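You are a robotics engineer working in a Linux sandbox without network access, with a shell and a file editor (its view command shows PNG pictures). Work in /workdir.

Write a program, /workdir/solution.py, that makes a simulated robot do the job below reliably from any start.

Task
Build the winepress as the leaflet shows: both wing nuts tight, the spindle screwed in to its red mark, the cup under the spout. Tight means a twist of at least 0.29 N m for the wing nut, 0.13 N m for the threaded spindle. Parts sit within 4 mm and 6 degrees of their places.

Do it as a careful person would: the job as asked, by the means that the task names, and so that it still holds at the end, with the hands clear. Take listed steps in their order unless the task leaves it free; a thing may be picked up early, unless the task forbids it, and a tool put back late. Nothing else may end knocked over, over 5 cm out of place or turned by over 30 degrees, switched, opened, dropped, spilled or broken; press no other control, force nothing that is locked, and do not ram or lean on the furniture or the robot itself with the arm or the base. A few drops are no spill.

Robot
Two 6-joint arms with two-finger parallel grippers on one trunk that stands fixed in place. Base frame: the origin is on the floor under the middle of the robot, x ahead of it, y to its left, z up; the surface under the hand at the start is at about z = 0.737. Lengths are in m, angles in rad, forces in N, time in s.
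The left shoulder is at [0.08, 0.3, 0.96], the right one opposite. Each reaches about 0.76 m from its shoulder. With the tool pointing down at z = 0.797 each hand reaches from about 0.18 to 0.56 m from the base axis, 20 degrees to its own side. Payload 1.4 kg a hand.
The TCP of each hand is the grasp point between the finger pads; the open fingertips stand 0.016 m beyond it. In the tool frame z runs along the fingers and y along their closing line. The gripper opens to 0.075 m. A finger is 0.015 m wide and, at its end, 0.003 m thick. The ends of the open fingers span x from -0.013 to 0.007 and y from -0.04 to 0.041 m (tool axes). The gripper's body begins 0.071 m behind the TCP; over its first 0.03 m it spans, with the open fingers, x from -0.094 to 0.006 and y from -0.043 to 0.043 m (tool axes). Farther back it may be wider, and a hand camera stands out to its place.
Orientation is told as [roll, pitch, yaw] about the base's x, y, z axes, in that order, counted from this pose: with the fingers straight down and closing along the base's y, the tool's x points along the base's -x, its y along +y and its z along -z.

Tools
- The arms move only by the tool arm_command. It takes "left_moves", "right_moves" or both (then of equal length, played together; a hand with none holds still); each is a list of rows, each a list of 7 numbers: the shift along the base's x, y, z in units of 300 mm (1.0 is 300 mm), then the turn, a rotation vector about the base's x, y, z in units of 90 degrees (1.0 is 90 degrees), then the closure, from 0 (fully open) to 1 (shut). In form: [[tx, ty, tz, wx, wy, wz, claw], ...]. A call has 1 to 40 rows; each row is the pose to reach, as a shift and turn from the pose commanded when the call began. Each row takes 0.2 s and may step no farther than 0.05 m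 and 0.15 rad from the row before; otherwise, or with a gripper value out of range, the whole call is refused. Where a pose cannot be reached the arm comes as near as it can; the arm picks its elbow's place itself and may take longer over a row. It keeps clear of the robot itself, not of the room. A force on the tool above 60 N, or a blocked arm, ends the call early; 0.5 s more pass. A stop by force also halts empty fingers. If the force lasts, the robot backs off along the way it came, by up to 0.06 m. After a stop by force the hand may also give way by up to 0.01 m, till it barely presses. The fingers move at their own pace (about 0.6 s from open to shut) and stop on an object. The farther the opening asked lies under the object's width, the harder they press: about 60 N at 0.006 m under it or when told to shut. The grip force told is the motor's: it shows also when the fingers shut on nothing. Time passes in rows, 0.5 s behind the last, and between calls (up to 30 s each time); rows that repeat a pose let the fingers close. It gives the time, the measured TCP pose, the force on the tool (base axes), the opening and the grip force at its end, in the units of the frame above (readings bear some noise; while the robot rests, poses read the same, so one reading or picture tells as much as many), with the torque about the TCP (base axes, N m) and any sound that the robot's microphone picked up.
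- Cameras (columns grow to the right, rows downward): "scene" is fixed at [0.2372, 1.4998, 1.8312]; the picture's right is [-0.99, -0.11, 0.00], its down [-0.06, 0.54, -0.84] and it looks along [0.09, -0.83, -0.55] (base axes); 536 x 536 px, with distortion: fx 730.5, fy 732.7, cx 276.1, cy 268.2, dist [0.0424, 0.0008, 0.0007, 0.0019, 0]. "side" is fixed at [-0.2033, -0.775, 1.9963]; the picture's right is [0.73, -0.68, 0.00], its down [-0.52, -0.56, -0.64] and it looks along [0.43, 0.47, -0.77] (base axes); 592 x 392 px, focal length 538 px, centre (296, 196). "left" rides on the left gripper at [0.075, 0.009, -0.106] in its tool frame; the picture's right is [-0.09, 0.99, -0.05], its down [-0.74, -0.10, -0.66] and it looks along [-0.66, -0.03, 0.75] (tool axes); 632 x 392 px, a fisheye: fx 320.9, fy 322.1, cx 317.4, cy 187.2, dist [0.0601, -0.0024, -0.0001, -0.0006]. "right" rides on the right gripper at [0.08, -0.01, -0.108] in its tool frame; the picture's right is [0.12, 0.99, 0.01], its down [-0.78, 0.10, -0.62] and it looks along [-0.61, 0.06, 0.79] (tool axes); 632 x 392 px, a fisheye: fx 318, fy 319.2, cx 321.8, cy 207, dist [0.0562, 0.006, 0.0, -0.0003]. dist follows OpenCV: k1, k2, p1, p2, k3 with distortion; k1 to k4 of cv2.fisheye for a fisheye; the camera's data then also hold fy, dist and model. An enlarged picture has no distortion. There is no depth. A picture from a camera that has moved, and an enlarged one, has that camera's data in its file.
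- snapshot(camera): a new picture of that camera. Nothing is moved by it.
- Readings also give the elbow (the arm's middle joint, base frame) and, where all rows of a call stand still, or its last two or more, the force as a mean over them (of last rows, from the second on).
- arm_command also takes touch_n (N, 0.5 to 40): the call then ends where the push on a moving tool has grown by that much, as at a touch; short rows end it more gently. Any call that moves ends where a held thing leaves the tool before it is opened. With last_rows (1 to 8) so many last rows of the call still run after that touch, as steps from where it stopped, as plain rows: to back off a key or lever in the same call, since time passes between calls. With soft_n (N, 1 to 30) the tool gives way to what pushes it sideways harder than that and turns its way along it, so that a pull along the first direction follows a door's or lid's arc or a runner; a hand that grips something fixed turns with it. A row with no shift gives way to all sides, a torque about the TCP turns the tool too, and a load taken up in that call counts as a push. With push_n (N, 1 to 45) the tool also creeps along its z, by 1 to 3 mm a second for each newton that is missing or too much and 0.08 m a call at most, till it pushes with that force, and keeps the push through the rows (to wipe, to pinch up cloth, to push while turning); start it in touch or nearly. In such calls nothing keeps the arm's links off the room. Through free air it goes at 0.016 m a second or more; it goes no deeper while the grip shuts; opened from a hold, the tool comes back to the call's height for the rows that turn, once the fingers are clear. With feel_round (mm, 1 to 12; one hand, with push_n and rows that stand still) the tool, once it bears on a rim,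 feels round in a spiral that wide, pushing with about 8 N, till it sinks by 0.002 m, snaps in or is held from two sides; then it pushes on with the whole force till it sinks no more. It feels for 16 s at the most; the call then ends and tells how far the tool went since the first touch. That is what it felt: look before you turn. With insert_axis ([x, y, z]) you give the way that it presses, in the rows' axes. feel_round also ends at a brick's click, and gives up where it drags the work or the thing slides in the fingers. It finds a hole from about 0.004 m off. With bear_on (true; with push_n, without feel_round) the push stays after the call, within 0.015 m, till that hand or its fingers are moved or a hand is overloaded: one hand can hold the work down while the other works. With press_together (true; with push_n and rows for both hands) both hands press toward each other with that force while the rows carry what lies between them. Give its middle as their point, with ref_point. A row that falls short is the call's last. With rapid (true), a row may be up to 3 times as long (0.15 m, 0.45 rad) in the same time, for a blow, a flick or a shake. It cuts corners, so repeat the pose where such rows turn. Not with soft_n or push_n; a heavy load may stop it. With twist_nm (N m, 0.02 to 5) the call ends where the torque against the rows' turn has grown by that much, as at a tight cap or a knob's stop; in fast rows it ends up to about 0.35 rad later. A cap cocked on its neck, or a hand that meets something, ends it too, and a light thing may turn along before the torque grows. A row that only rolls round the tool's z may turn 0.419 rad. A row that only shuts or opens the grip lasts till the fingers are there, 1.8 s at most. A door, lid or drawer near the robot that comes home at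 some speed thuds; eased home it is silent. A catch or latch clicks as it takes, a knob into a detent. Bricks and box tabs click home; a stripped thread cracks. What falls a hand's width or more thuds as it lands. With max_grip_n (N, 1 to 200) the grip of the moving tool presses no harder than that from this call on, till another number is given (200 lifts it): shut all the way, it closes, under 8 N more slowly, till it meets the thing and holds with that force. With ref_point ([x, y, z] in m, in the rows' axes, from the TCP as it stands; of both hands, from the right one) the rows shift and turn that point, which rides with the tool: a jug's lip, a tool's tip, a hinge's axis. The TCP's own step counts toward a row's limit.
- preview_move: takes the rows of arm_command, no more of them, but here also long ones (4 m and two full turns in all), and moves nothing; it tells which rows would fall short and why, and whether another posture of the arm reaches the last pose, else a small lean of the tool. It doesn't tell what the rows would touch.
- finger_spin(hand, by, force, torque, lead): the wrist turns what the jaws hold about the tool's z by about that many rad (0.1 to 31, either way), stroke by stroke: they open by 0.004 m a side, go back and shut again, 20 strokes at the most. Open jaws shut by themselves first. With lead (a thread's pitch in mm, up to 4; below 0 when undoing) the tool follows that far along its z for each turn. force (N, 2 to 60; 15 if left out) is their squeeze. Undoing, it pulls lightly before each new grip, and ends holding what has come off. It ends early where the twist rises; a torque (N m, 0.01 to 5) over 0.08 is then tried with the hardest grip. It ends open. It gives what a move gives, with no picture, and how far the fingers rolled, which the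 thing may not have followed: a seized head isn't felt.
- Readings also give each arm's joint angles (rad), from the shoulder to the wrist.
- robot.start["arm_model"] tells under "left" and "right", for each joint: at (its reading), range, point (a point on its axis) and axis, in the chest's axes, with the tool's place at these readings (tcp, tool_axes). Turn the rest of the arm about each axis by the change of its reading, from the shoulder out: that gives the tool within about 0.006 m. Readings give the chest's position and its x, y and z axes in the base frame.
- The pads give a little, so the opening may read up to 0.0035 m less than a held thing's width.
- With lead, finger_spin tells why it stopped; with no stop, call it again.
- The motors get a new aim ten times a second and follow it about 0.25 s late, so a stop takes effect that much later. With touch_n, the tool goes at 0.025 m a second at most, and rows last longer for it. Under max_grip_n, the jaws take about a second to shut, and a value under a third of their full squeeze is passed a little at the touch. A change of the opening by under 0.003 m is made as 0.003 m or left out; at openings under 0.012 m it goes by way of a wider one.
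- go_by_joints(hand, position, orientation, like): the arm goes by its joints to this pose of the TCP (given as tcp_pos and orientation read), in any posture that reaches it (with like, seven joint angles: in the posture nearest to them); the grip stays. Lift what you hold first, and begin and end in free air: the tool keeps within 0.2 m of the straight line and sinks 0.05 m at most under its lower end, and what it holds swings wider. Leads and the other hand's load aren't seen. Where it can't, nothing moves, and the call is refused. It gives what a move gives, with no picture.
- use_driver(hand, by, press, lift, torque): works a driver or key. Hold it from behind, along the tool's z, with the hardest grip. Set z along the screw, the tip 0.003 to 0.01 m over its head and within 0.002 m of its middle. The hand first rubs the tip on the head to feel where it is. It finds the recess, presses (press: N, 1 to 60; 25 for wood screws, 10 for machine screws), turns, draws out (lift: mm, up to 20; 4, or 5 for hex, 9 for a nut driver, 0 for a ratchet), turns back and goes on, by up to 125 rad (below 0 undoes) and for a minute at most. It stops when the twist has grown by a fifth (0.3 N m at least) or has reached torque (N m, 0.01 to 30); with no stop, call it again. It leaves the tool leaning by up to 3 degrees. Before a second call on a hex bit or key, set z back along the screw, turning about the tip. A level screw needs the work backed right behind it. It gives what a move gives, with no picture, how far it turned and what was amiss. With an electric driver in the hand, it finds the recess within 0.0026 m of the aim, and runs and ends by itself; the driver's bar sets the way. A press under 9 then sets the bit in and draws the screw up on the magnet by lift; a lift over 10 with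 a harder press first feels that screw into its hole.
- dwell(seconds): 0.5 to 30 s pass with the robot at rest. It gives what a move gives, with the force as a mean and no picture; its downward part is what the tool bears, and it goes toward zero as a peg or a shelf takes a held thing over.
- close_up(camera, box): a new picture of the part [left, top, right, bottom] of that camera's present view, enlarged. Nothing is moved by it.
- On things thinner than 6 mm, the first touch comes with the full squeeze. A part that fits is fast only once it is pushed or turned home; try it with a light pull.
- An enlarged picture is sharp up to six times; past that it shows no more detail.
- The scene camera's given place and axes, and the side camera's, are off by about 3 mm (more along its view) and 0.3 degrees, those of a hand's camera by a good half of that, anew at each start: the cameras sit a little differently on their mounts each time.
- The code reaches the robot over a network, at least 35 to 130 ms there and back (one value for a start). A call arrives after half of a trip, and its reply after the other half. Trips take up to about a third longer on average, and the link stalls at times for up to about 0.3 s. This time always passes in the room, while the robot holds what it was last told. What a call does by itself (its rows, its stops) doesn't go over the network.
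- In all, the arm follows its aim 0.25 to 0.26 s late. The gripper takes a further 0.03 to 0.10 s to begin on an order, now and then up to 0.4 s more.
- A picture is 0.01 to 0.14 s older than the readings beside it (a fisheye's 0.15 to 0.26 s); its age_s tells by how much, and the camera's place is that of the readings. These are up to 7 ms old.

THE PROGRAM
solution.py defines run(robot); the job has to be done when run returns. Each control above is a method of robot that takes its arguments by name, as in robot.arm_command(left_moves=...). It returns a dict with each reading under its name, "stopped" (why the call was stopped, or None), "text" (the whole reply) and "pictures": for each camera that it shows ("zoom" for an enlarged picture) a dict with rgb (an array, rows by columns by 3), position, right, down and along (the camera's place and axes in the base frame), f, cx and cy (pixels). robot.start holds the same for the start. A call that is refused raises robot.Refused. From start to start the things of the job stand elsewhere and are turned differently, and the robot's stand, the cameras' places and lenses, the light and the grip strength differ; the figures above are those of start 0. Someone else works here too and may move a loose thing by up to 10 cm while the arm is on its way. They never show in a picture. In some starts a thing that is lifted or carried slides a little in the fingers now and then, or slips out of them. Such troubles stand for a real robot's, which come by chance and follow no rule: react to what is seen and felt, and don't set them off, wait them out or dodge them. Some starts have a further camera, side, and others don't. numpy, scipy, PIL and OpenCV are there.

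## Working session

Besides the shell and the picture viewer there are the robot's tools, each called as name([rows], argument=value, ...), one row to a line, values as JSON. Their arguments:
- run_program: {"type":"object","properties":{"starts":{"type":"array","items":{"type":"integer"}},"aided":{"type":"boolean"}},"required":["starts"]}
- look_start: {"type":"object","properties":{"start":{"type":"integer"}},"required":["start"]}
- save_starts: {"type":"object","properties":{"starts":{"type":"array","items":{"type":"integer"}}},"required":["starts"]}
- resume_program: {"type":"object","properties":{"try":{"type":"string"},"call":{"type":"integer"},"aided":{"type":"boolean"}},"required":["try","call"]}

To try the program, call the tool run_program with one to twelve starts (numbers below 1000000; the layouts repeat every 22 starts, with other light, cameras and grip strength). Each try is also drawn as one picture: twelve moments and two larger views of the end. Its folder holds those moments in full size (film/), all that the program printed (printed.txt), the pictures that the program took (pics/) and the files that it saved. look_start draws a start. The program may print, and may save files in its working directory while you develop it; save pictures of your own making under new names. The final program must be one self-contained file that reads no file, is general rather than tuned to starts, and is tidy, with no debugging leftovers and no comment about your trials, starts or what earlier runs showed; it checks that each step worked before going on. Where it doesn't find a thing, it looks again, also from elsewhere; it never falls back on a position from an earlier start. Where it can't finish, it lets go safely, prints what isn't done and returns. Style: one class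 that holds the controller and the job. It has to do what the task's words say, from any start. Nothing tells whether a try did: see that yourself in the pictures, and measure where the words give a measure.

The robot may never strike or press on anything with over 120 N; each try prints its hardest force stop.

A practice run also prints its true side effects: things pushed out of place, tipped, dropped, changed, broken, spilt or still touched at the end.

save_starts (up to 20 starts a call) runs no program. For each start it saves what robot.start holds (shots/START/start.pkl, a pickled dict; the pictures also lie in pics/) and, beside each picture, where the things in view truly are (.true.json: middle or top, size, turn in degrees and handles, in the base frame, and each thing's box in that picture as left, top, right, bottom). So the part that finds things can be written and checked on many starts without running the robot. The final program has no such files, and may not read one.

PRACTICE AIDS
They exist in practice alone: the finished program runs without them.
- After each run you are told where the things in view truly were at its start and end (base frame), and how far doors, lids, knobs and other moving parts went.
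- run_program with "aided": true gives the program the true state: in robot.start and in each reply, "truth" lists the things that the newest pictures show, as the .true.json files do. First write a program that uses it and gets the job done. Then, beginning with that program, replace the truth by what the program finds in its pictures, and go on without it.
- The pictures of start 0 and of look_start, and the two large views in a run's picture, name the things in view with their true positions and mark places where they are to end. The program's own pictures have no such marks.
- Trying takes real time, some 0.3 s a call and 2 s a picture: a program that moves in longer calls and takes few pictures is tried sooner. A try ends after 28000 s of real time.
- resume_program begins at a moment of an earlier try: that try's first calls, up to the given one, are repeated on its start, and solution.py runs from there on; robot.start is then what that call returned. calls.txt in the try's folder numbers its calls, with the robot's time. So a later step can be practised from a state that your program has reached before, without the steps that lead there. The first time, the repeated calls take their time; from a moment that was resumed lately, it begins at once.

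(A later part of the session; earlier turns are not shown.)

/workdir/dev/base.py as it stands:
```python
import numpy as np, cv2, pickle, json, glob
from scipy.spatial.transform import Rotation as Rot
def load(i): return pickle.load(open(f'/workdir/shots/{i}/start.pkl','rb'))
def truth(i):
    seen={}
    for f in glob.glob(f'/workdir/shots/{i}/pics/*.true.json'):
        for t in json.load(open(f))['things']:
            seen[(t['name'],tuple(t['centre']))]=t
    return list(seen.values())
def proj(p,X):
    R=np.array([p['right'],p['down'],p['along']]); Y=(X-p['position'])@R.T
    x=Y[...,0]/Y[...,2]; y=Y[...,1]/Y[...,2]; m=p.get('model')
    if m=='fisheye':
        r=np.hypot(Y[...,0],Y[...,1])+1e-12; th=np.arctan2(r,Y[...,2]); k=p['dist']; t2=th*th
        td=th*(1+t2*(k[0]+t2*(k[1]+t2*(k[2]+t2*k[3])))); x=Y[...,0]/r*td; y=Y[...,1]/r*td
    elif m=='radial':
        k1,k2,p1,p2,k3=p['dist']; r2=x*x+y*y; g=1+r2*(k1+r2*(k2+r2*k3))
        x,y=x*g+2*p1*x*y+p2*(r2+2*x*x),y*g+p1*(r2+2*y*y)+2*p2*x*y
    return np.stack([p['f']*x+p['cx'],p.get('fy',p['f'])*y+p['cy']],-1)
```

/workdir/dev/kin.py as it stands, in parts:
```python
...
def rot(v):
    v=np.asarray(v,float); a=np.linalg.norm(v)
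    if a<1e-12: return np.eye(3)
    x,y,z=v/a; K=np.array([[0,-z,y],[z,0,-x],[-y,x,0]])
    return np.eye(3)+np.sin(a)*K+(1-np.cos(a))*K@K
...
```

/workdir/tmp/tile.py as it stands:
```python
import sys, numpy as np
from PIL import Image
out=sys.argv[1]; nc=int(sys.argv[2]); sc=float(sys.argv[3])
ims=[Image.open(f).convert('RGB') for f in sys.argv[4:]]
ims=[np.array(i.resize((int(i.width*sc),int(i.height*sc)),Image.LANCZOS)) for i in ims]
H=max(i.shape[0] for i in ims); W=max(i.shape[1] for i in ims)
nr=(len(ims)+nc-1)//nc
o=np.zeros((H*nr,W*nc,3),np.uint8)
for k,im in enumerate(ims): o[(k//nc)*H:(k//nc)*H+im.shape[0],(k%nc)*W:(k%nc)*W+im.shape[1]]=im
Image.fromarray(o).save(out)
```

View /workdir/tmp/m1.png

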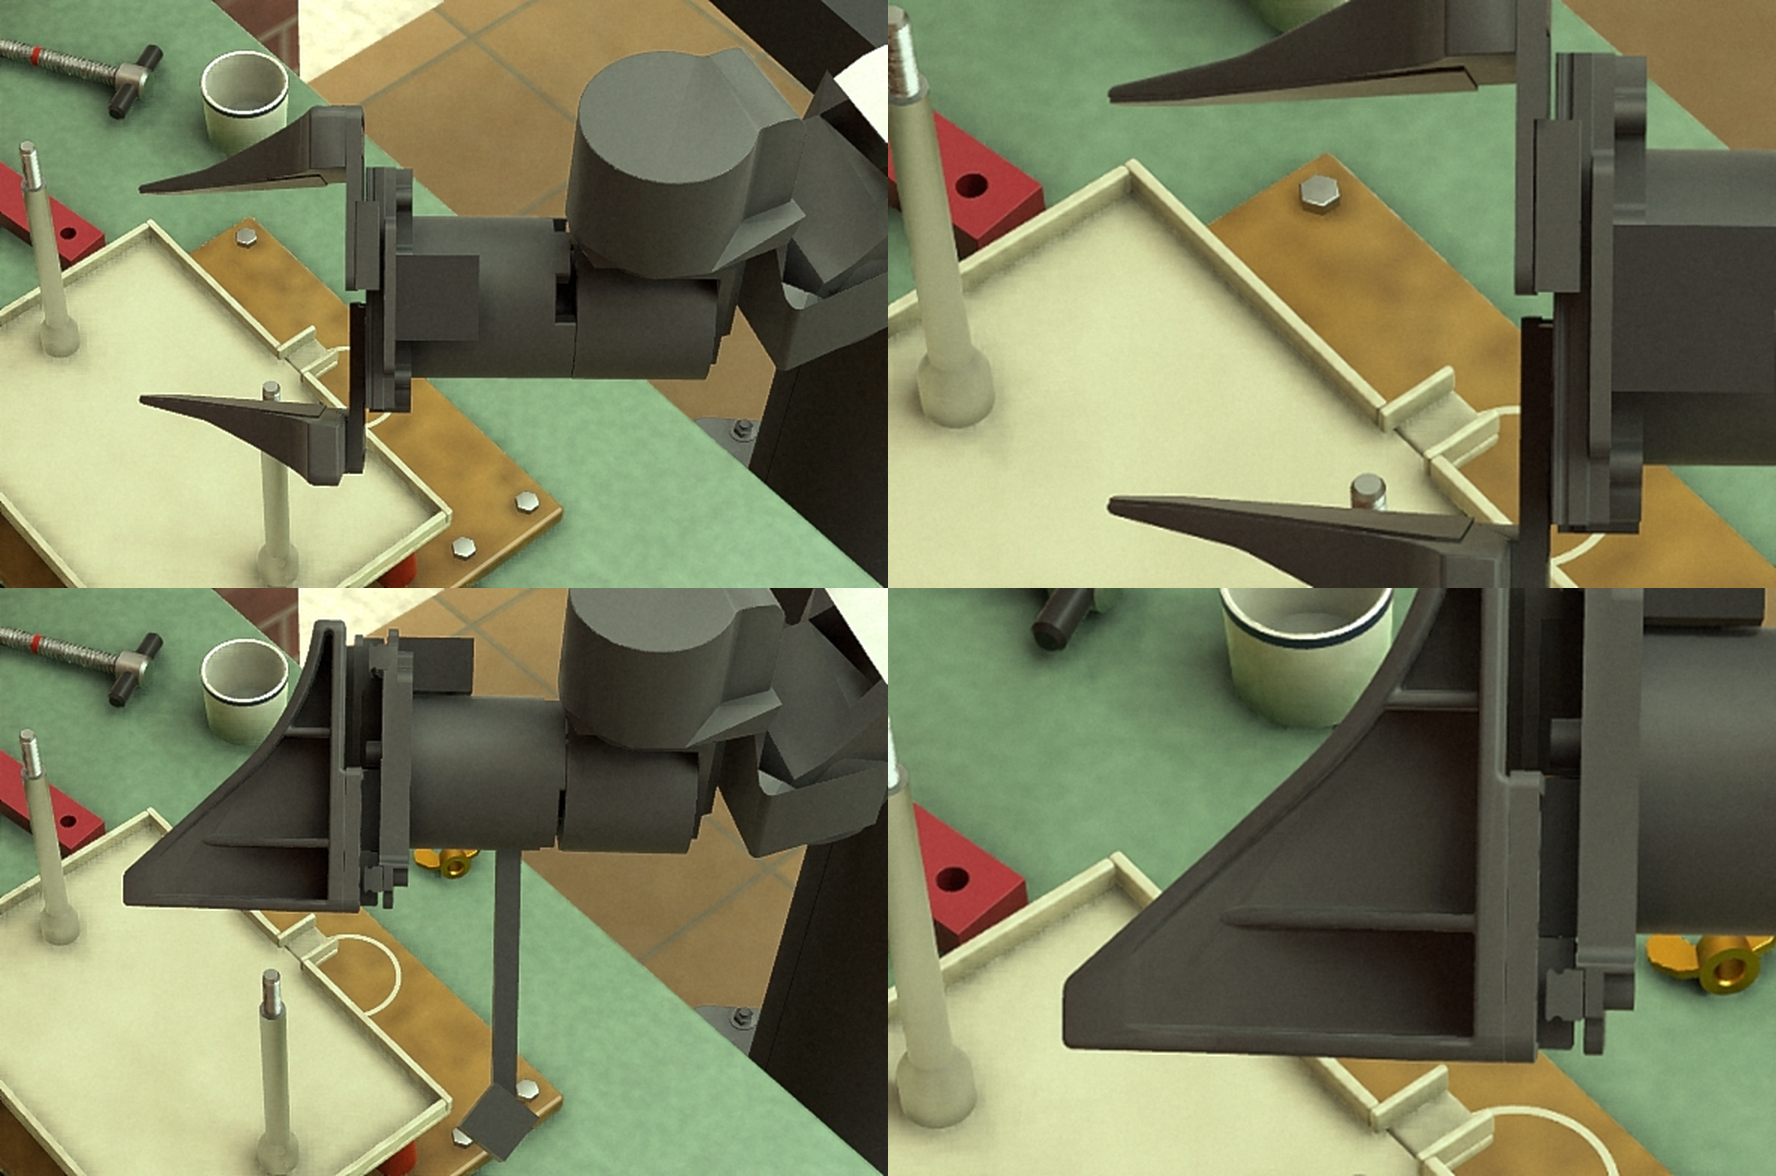

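View /workdir/tmp/m2.png

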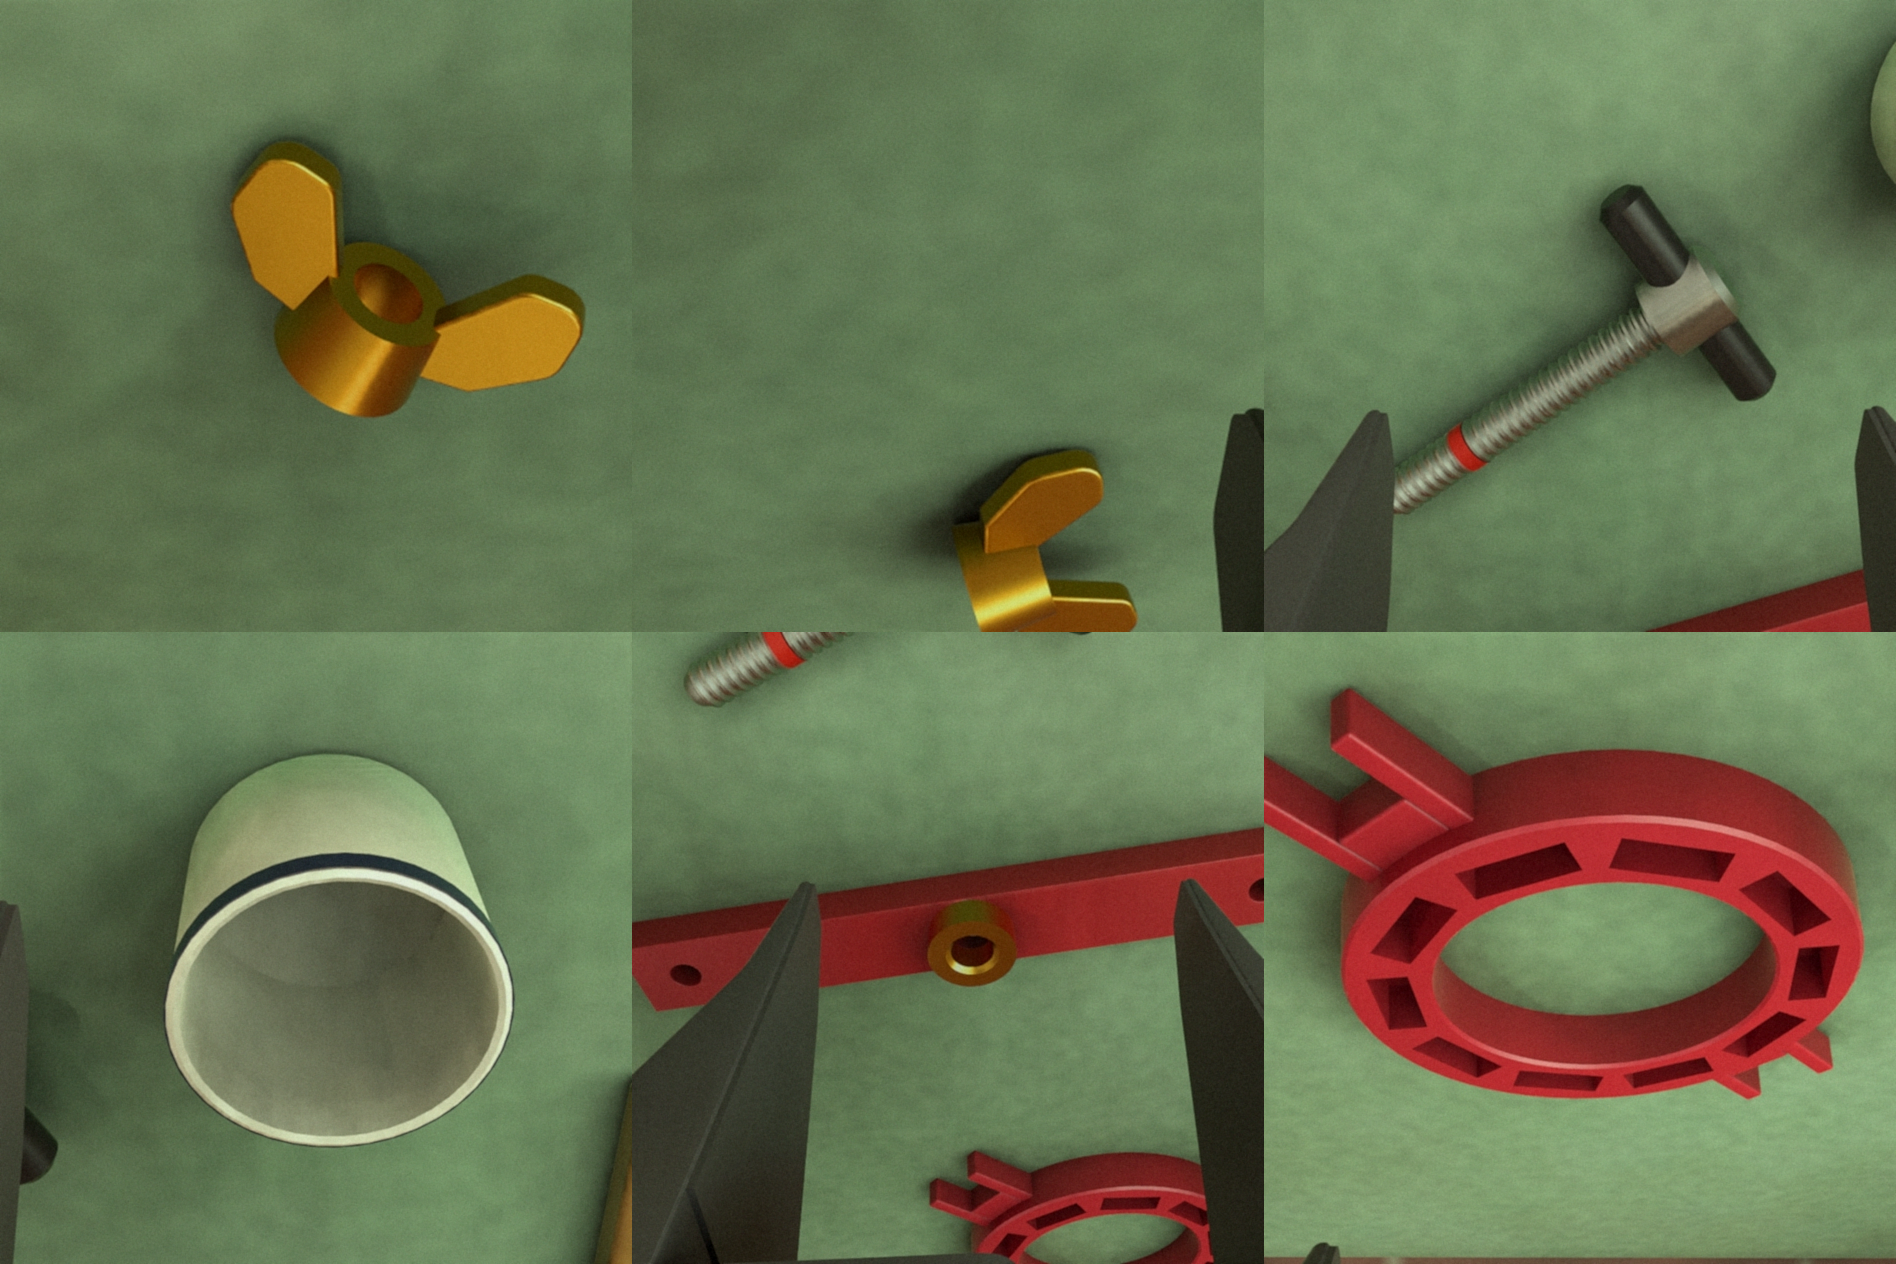

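```bash
cd /workdir/runs/005_start4 && python3 ../../tmp/tile.py ../../tmp/m1.png 3 1.1 sidepress.png sidepostL.png sidespout.png scenepress.png scenespout.png scenerack.png sideplate.png sidebeam.png sidefoot.png
```

```text
(no output)
```

View /workdir/tmp/m1.png

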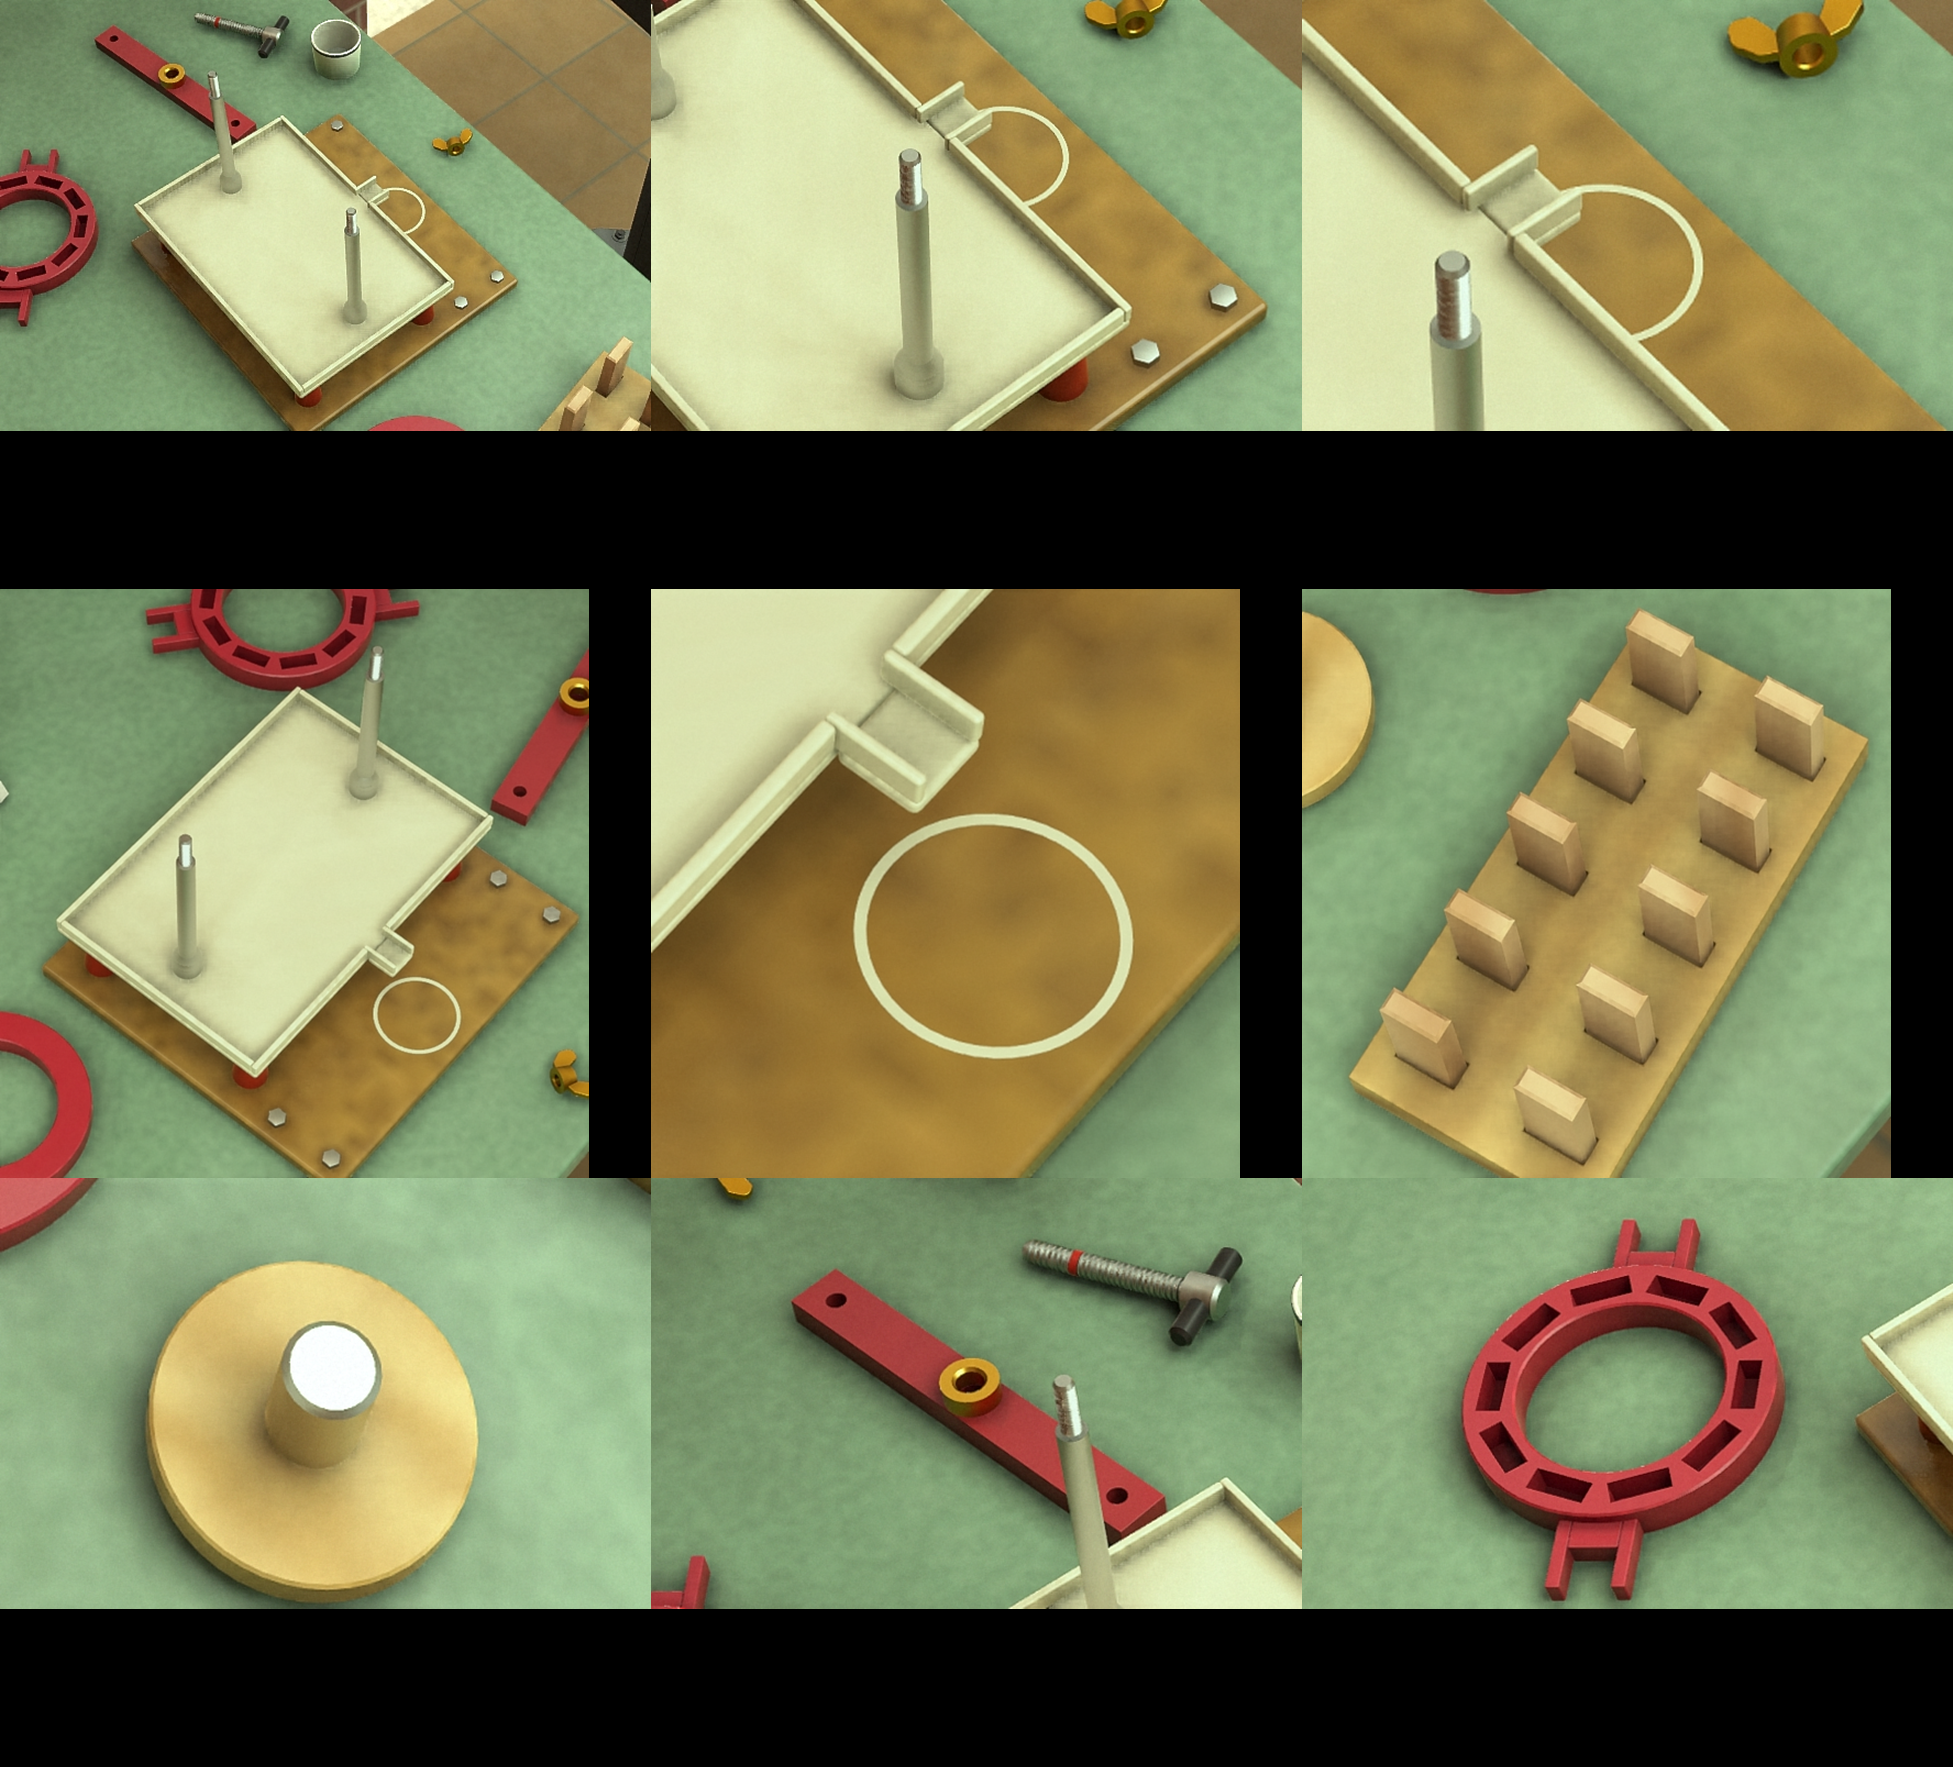

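```bash
cd /workdir/dev && python3 - <<'E'
from base import *; from kin import *
np.set_printoptions(precision=1,suppress=True,linewidth=150)
o=pickle.load(open('../runs/005_start4/log.pkl','rb'))
def ray(p,u): 
    d=p['right']*(u[0]-p['cx'])/p['f']+p['down']*(u[1]-p['cy'])/p['f']+p['along']; return d/np.linalg.norm(d)
def tri(a,b):
    A=np.zeros((3,3));B=np.zeros(3)
    for p,u in ((o['sidepress'],np.array(a)/1.1),(o['scenepress'],(np.array(b)-[0,589])/1.1)):
        d=ray(p,u); M=np.eye(3)-np.outer(d,d); A+=M; B+=M@p['position']
    return np.linalg.solve(A,B)
P=dict(bFR=((340,116),(578,917)),tFR=((283,117),(493,821)),tFL=((454,284),(255,1071)),tBL=((303,392),(57,921)),tBR=((135,205),(298,688)),tipR=((212,74),(378,650)),tipL=((350,211),(185,839)),shR=((216,98),(375,677)),shL=((353,232),(186,864)),fR=((232,187),(363,790)),fL=((355,317),(188,969)),circ=((400,210),(417,1015)),b1=((337,125),(552,914)),b2=((497,275),(331,1158)),b3=((461,301),(276,1117)),legFL=((422,316),(250,1077)),legBL=((309,397),(98,966)))
X={k:tri(*v) for k,v in P.items()}
c=(X['fR']+X['fL'])/2; y=X['tFL']-X['tFR']; yaw=np.arctan2(-y[0],y[1]); c[2]=0.73; R=rot([0,0,yaw]); print(c*1e3,np.degrees(yaw))
for k,v in X.items(): print(k,R.T@(v-c)*1e3)
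def onz(n,u,z,off):
    p=o[n]; d=ray(p,(np.array(u)-off)/1.1); return (p['position']+d*(z-p['position'][2])/d[2])*1e3
print('board',[R.T@(onz('scenepress',u,0.738,[0,589])-c*1e3) for u in ((578,917),(44,968),(417,1015))])
print('circle',[R.T@(onz('scenespout',u,0.738,[651,589])-c*1e3) for u in ((854,932),(866,932),(1133,940))])
print('spout',[R.T@(onz('scenespout',u,0.795,[651,589])-c*1e3) for u in ((984,718),(918,790),(828,716),(892,650))])
print('beam',[onz('sidebeam',u,0.744,[651,1178]) for u in ((835,1270),(793,1302),(1165,1500),(836,1300),(1117,1496))])
print('spindle',[onz('sidebeam',u,0.737,[651,1178]) for u in ((1024,1247),(1070,1260),(1080,1264),(1183,1291),(1222,1299),(1232,1252),(1178,1337))])
print('rack',[onz('scenerack',u,0.752,[1302,589]) for u in ((1868,740),(1350,1077),(1640,625))])
print('foot',[onz('sidefoot',u,0.748,[1302,1178]) for u in ((1462,1400),(1511,1400),(1783,1385),(1571,1292),(1626,1275),(1630,1292))],[onz('sidefoot',u,0.742,[1302,1178]) for u in ((1545,1586),(1565,1586),(1612,1584),(1631,1584),(1571,1549))])
E
```

```text
[600.1 -15.6 730. ] 5.148404533448602
bFR [-158.6 -134.2   -5.7]
tFR [ -84.9 -125.6   52.9]
tFL [-84.9 126.4  55.2]
tBL [ 83.  127.7  57.7]
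tBR [  84.9 -125.4   54.4]
tipR [  0.3 -92.3 199.3]
tipL [ -0.1  93.3 199.9]
shR [  0.8 -92.6 170.2]
shL [ -1.   94.1 173.3]
fR [  0.3 -92.5  45. ]
fL [-0.3 92.5 44.2]
circ [-124.3    4.2    4.6]
b1 [-145.2 -121.2    1.1]
b2 [-145.9  121.4    4.5]
b3 [-100.7  121.9    5. ]
legFL [-66.4 107.   -4.4]
legBL [ 65.4 109.2  -2.5]
board [array([-161.6, -127.5,    8. ]), array([ 87.7, 137.7,   8. ]), array([-124.8,    3.8,    8. ])]
circle [array([-102.6,   22.1,    8. ]), array([-104.5,   20.5,    8. ]), array([-147.7,  -13.9,    8. ])]
spout [array([-108.6,   -6.5,   65. ]), array([-108.8,   15.3,   65. ]), array([-84.4,  13.5,  65. ]), array([-84.7,  -7.1,  65. ])]
beam [array([ 595.1, -393.3,  744. ]), array([ 620.6, -385.6,  744. ]), array([ 539.7, -185.1,  744. ]), array([ 603.6, -375.5,  744. ]), array([ 555.9, -199. ,  744. ])]
spindle [array([ 512.2, -363.8,  737. ]), array([ 498.5, -344. ,  737. ]), array([ 495.9, -339. ,  737. ]), array([ 464.9, -296.5,  737. ]), array([ 452.6, -281.8,  737. ]), array([ 432.7, -305.5,  737. ]), array([ 482. , -272.4,  737. ])]
rack [array([412.9, 215.2, 752. ]), array([455.4, 457.5, 752. ]), array([516.1, 247.6, 752. ])]
foot [array([ 849.4, -229.3,  748. ]), array([ 831.6, -217.2,  748. ]), array([ 729.4, -157.4,  748. ]), array([ 785.3, -258.2,  748. ]), array([ 760.7, -253.3,  748. ]), array([ 763.3, -243.2,  748. ])] [array([ 857.8, -123.9,  742. ]), array([ 850.9, -119.2,  742. ]), array([ 834.1, -109. ,  742. ]), array([ 827.5, -104.5,  742. ]), array([ 841.3, -134.9,  742. ])]
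```

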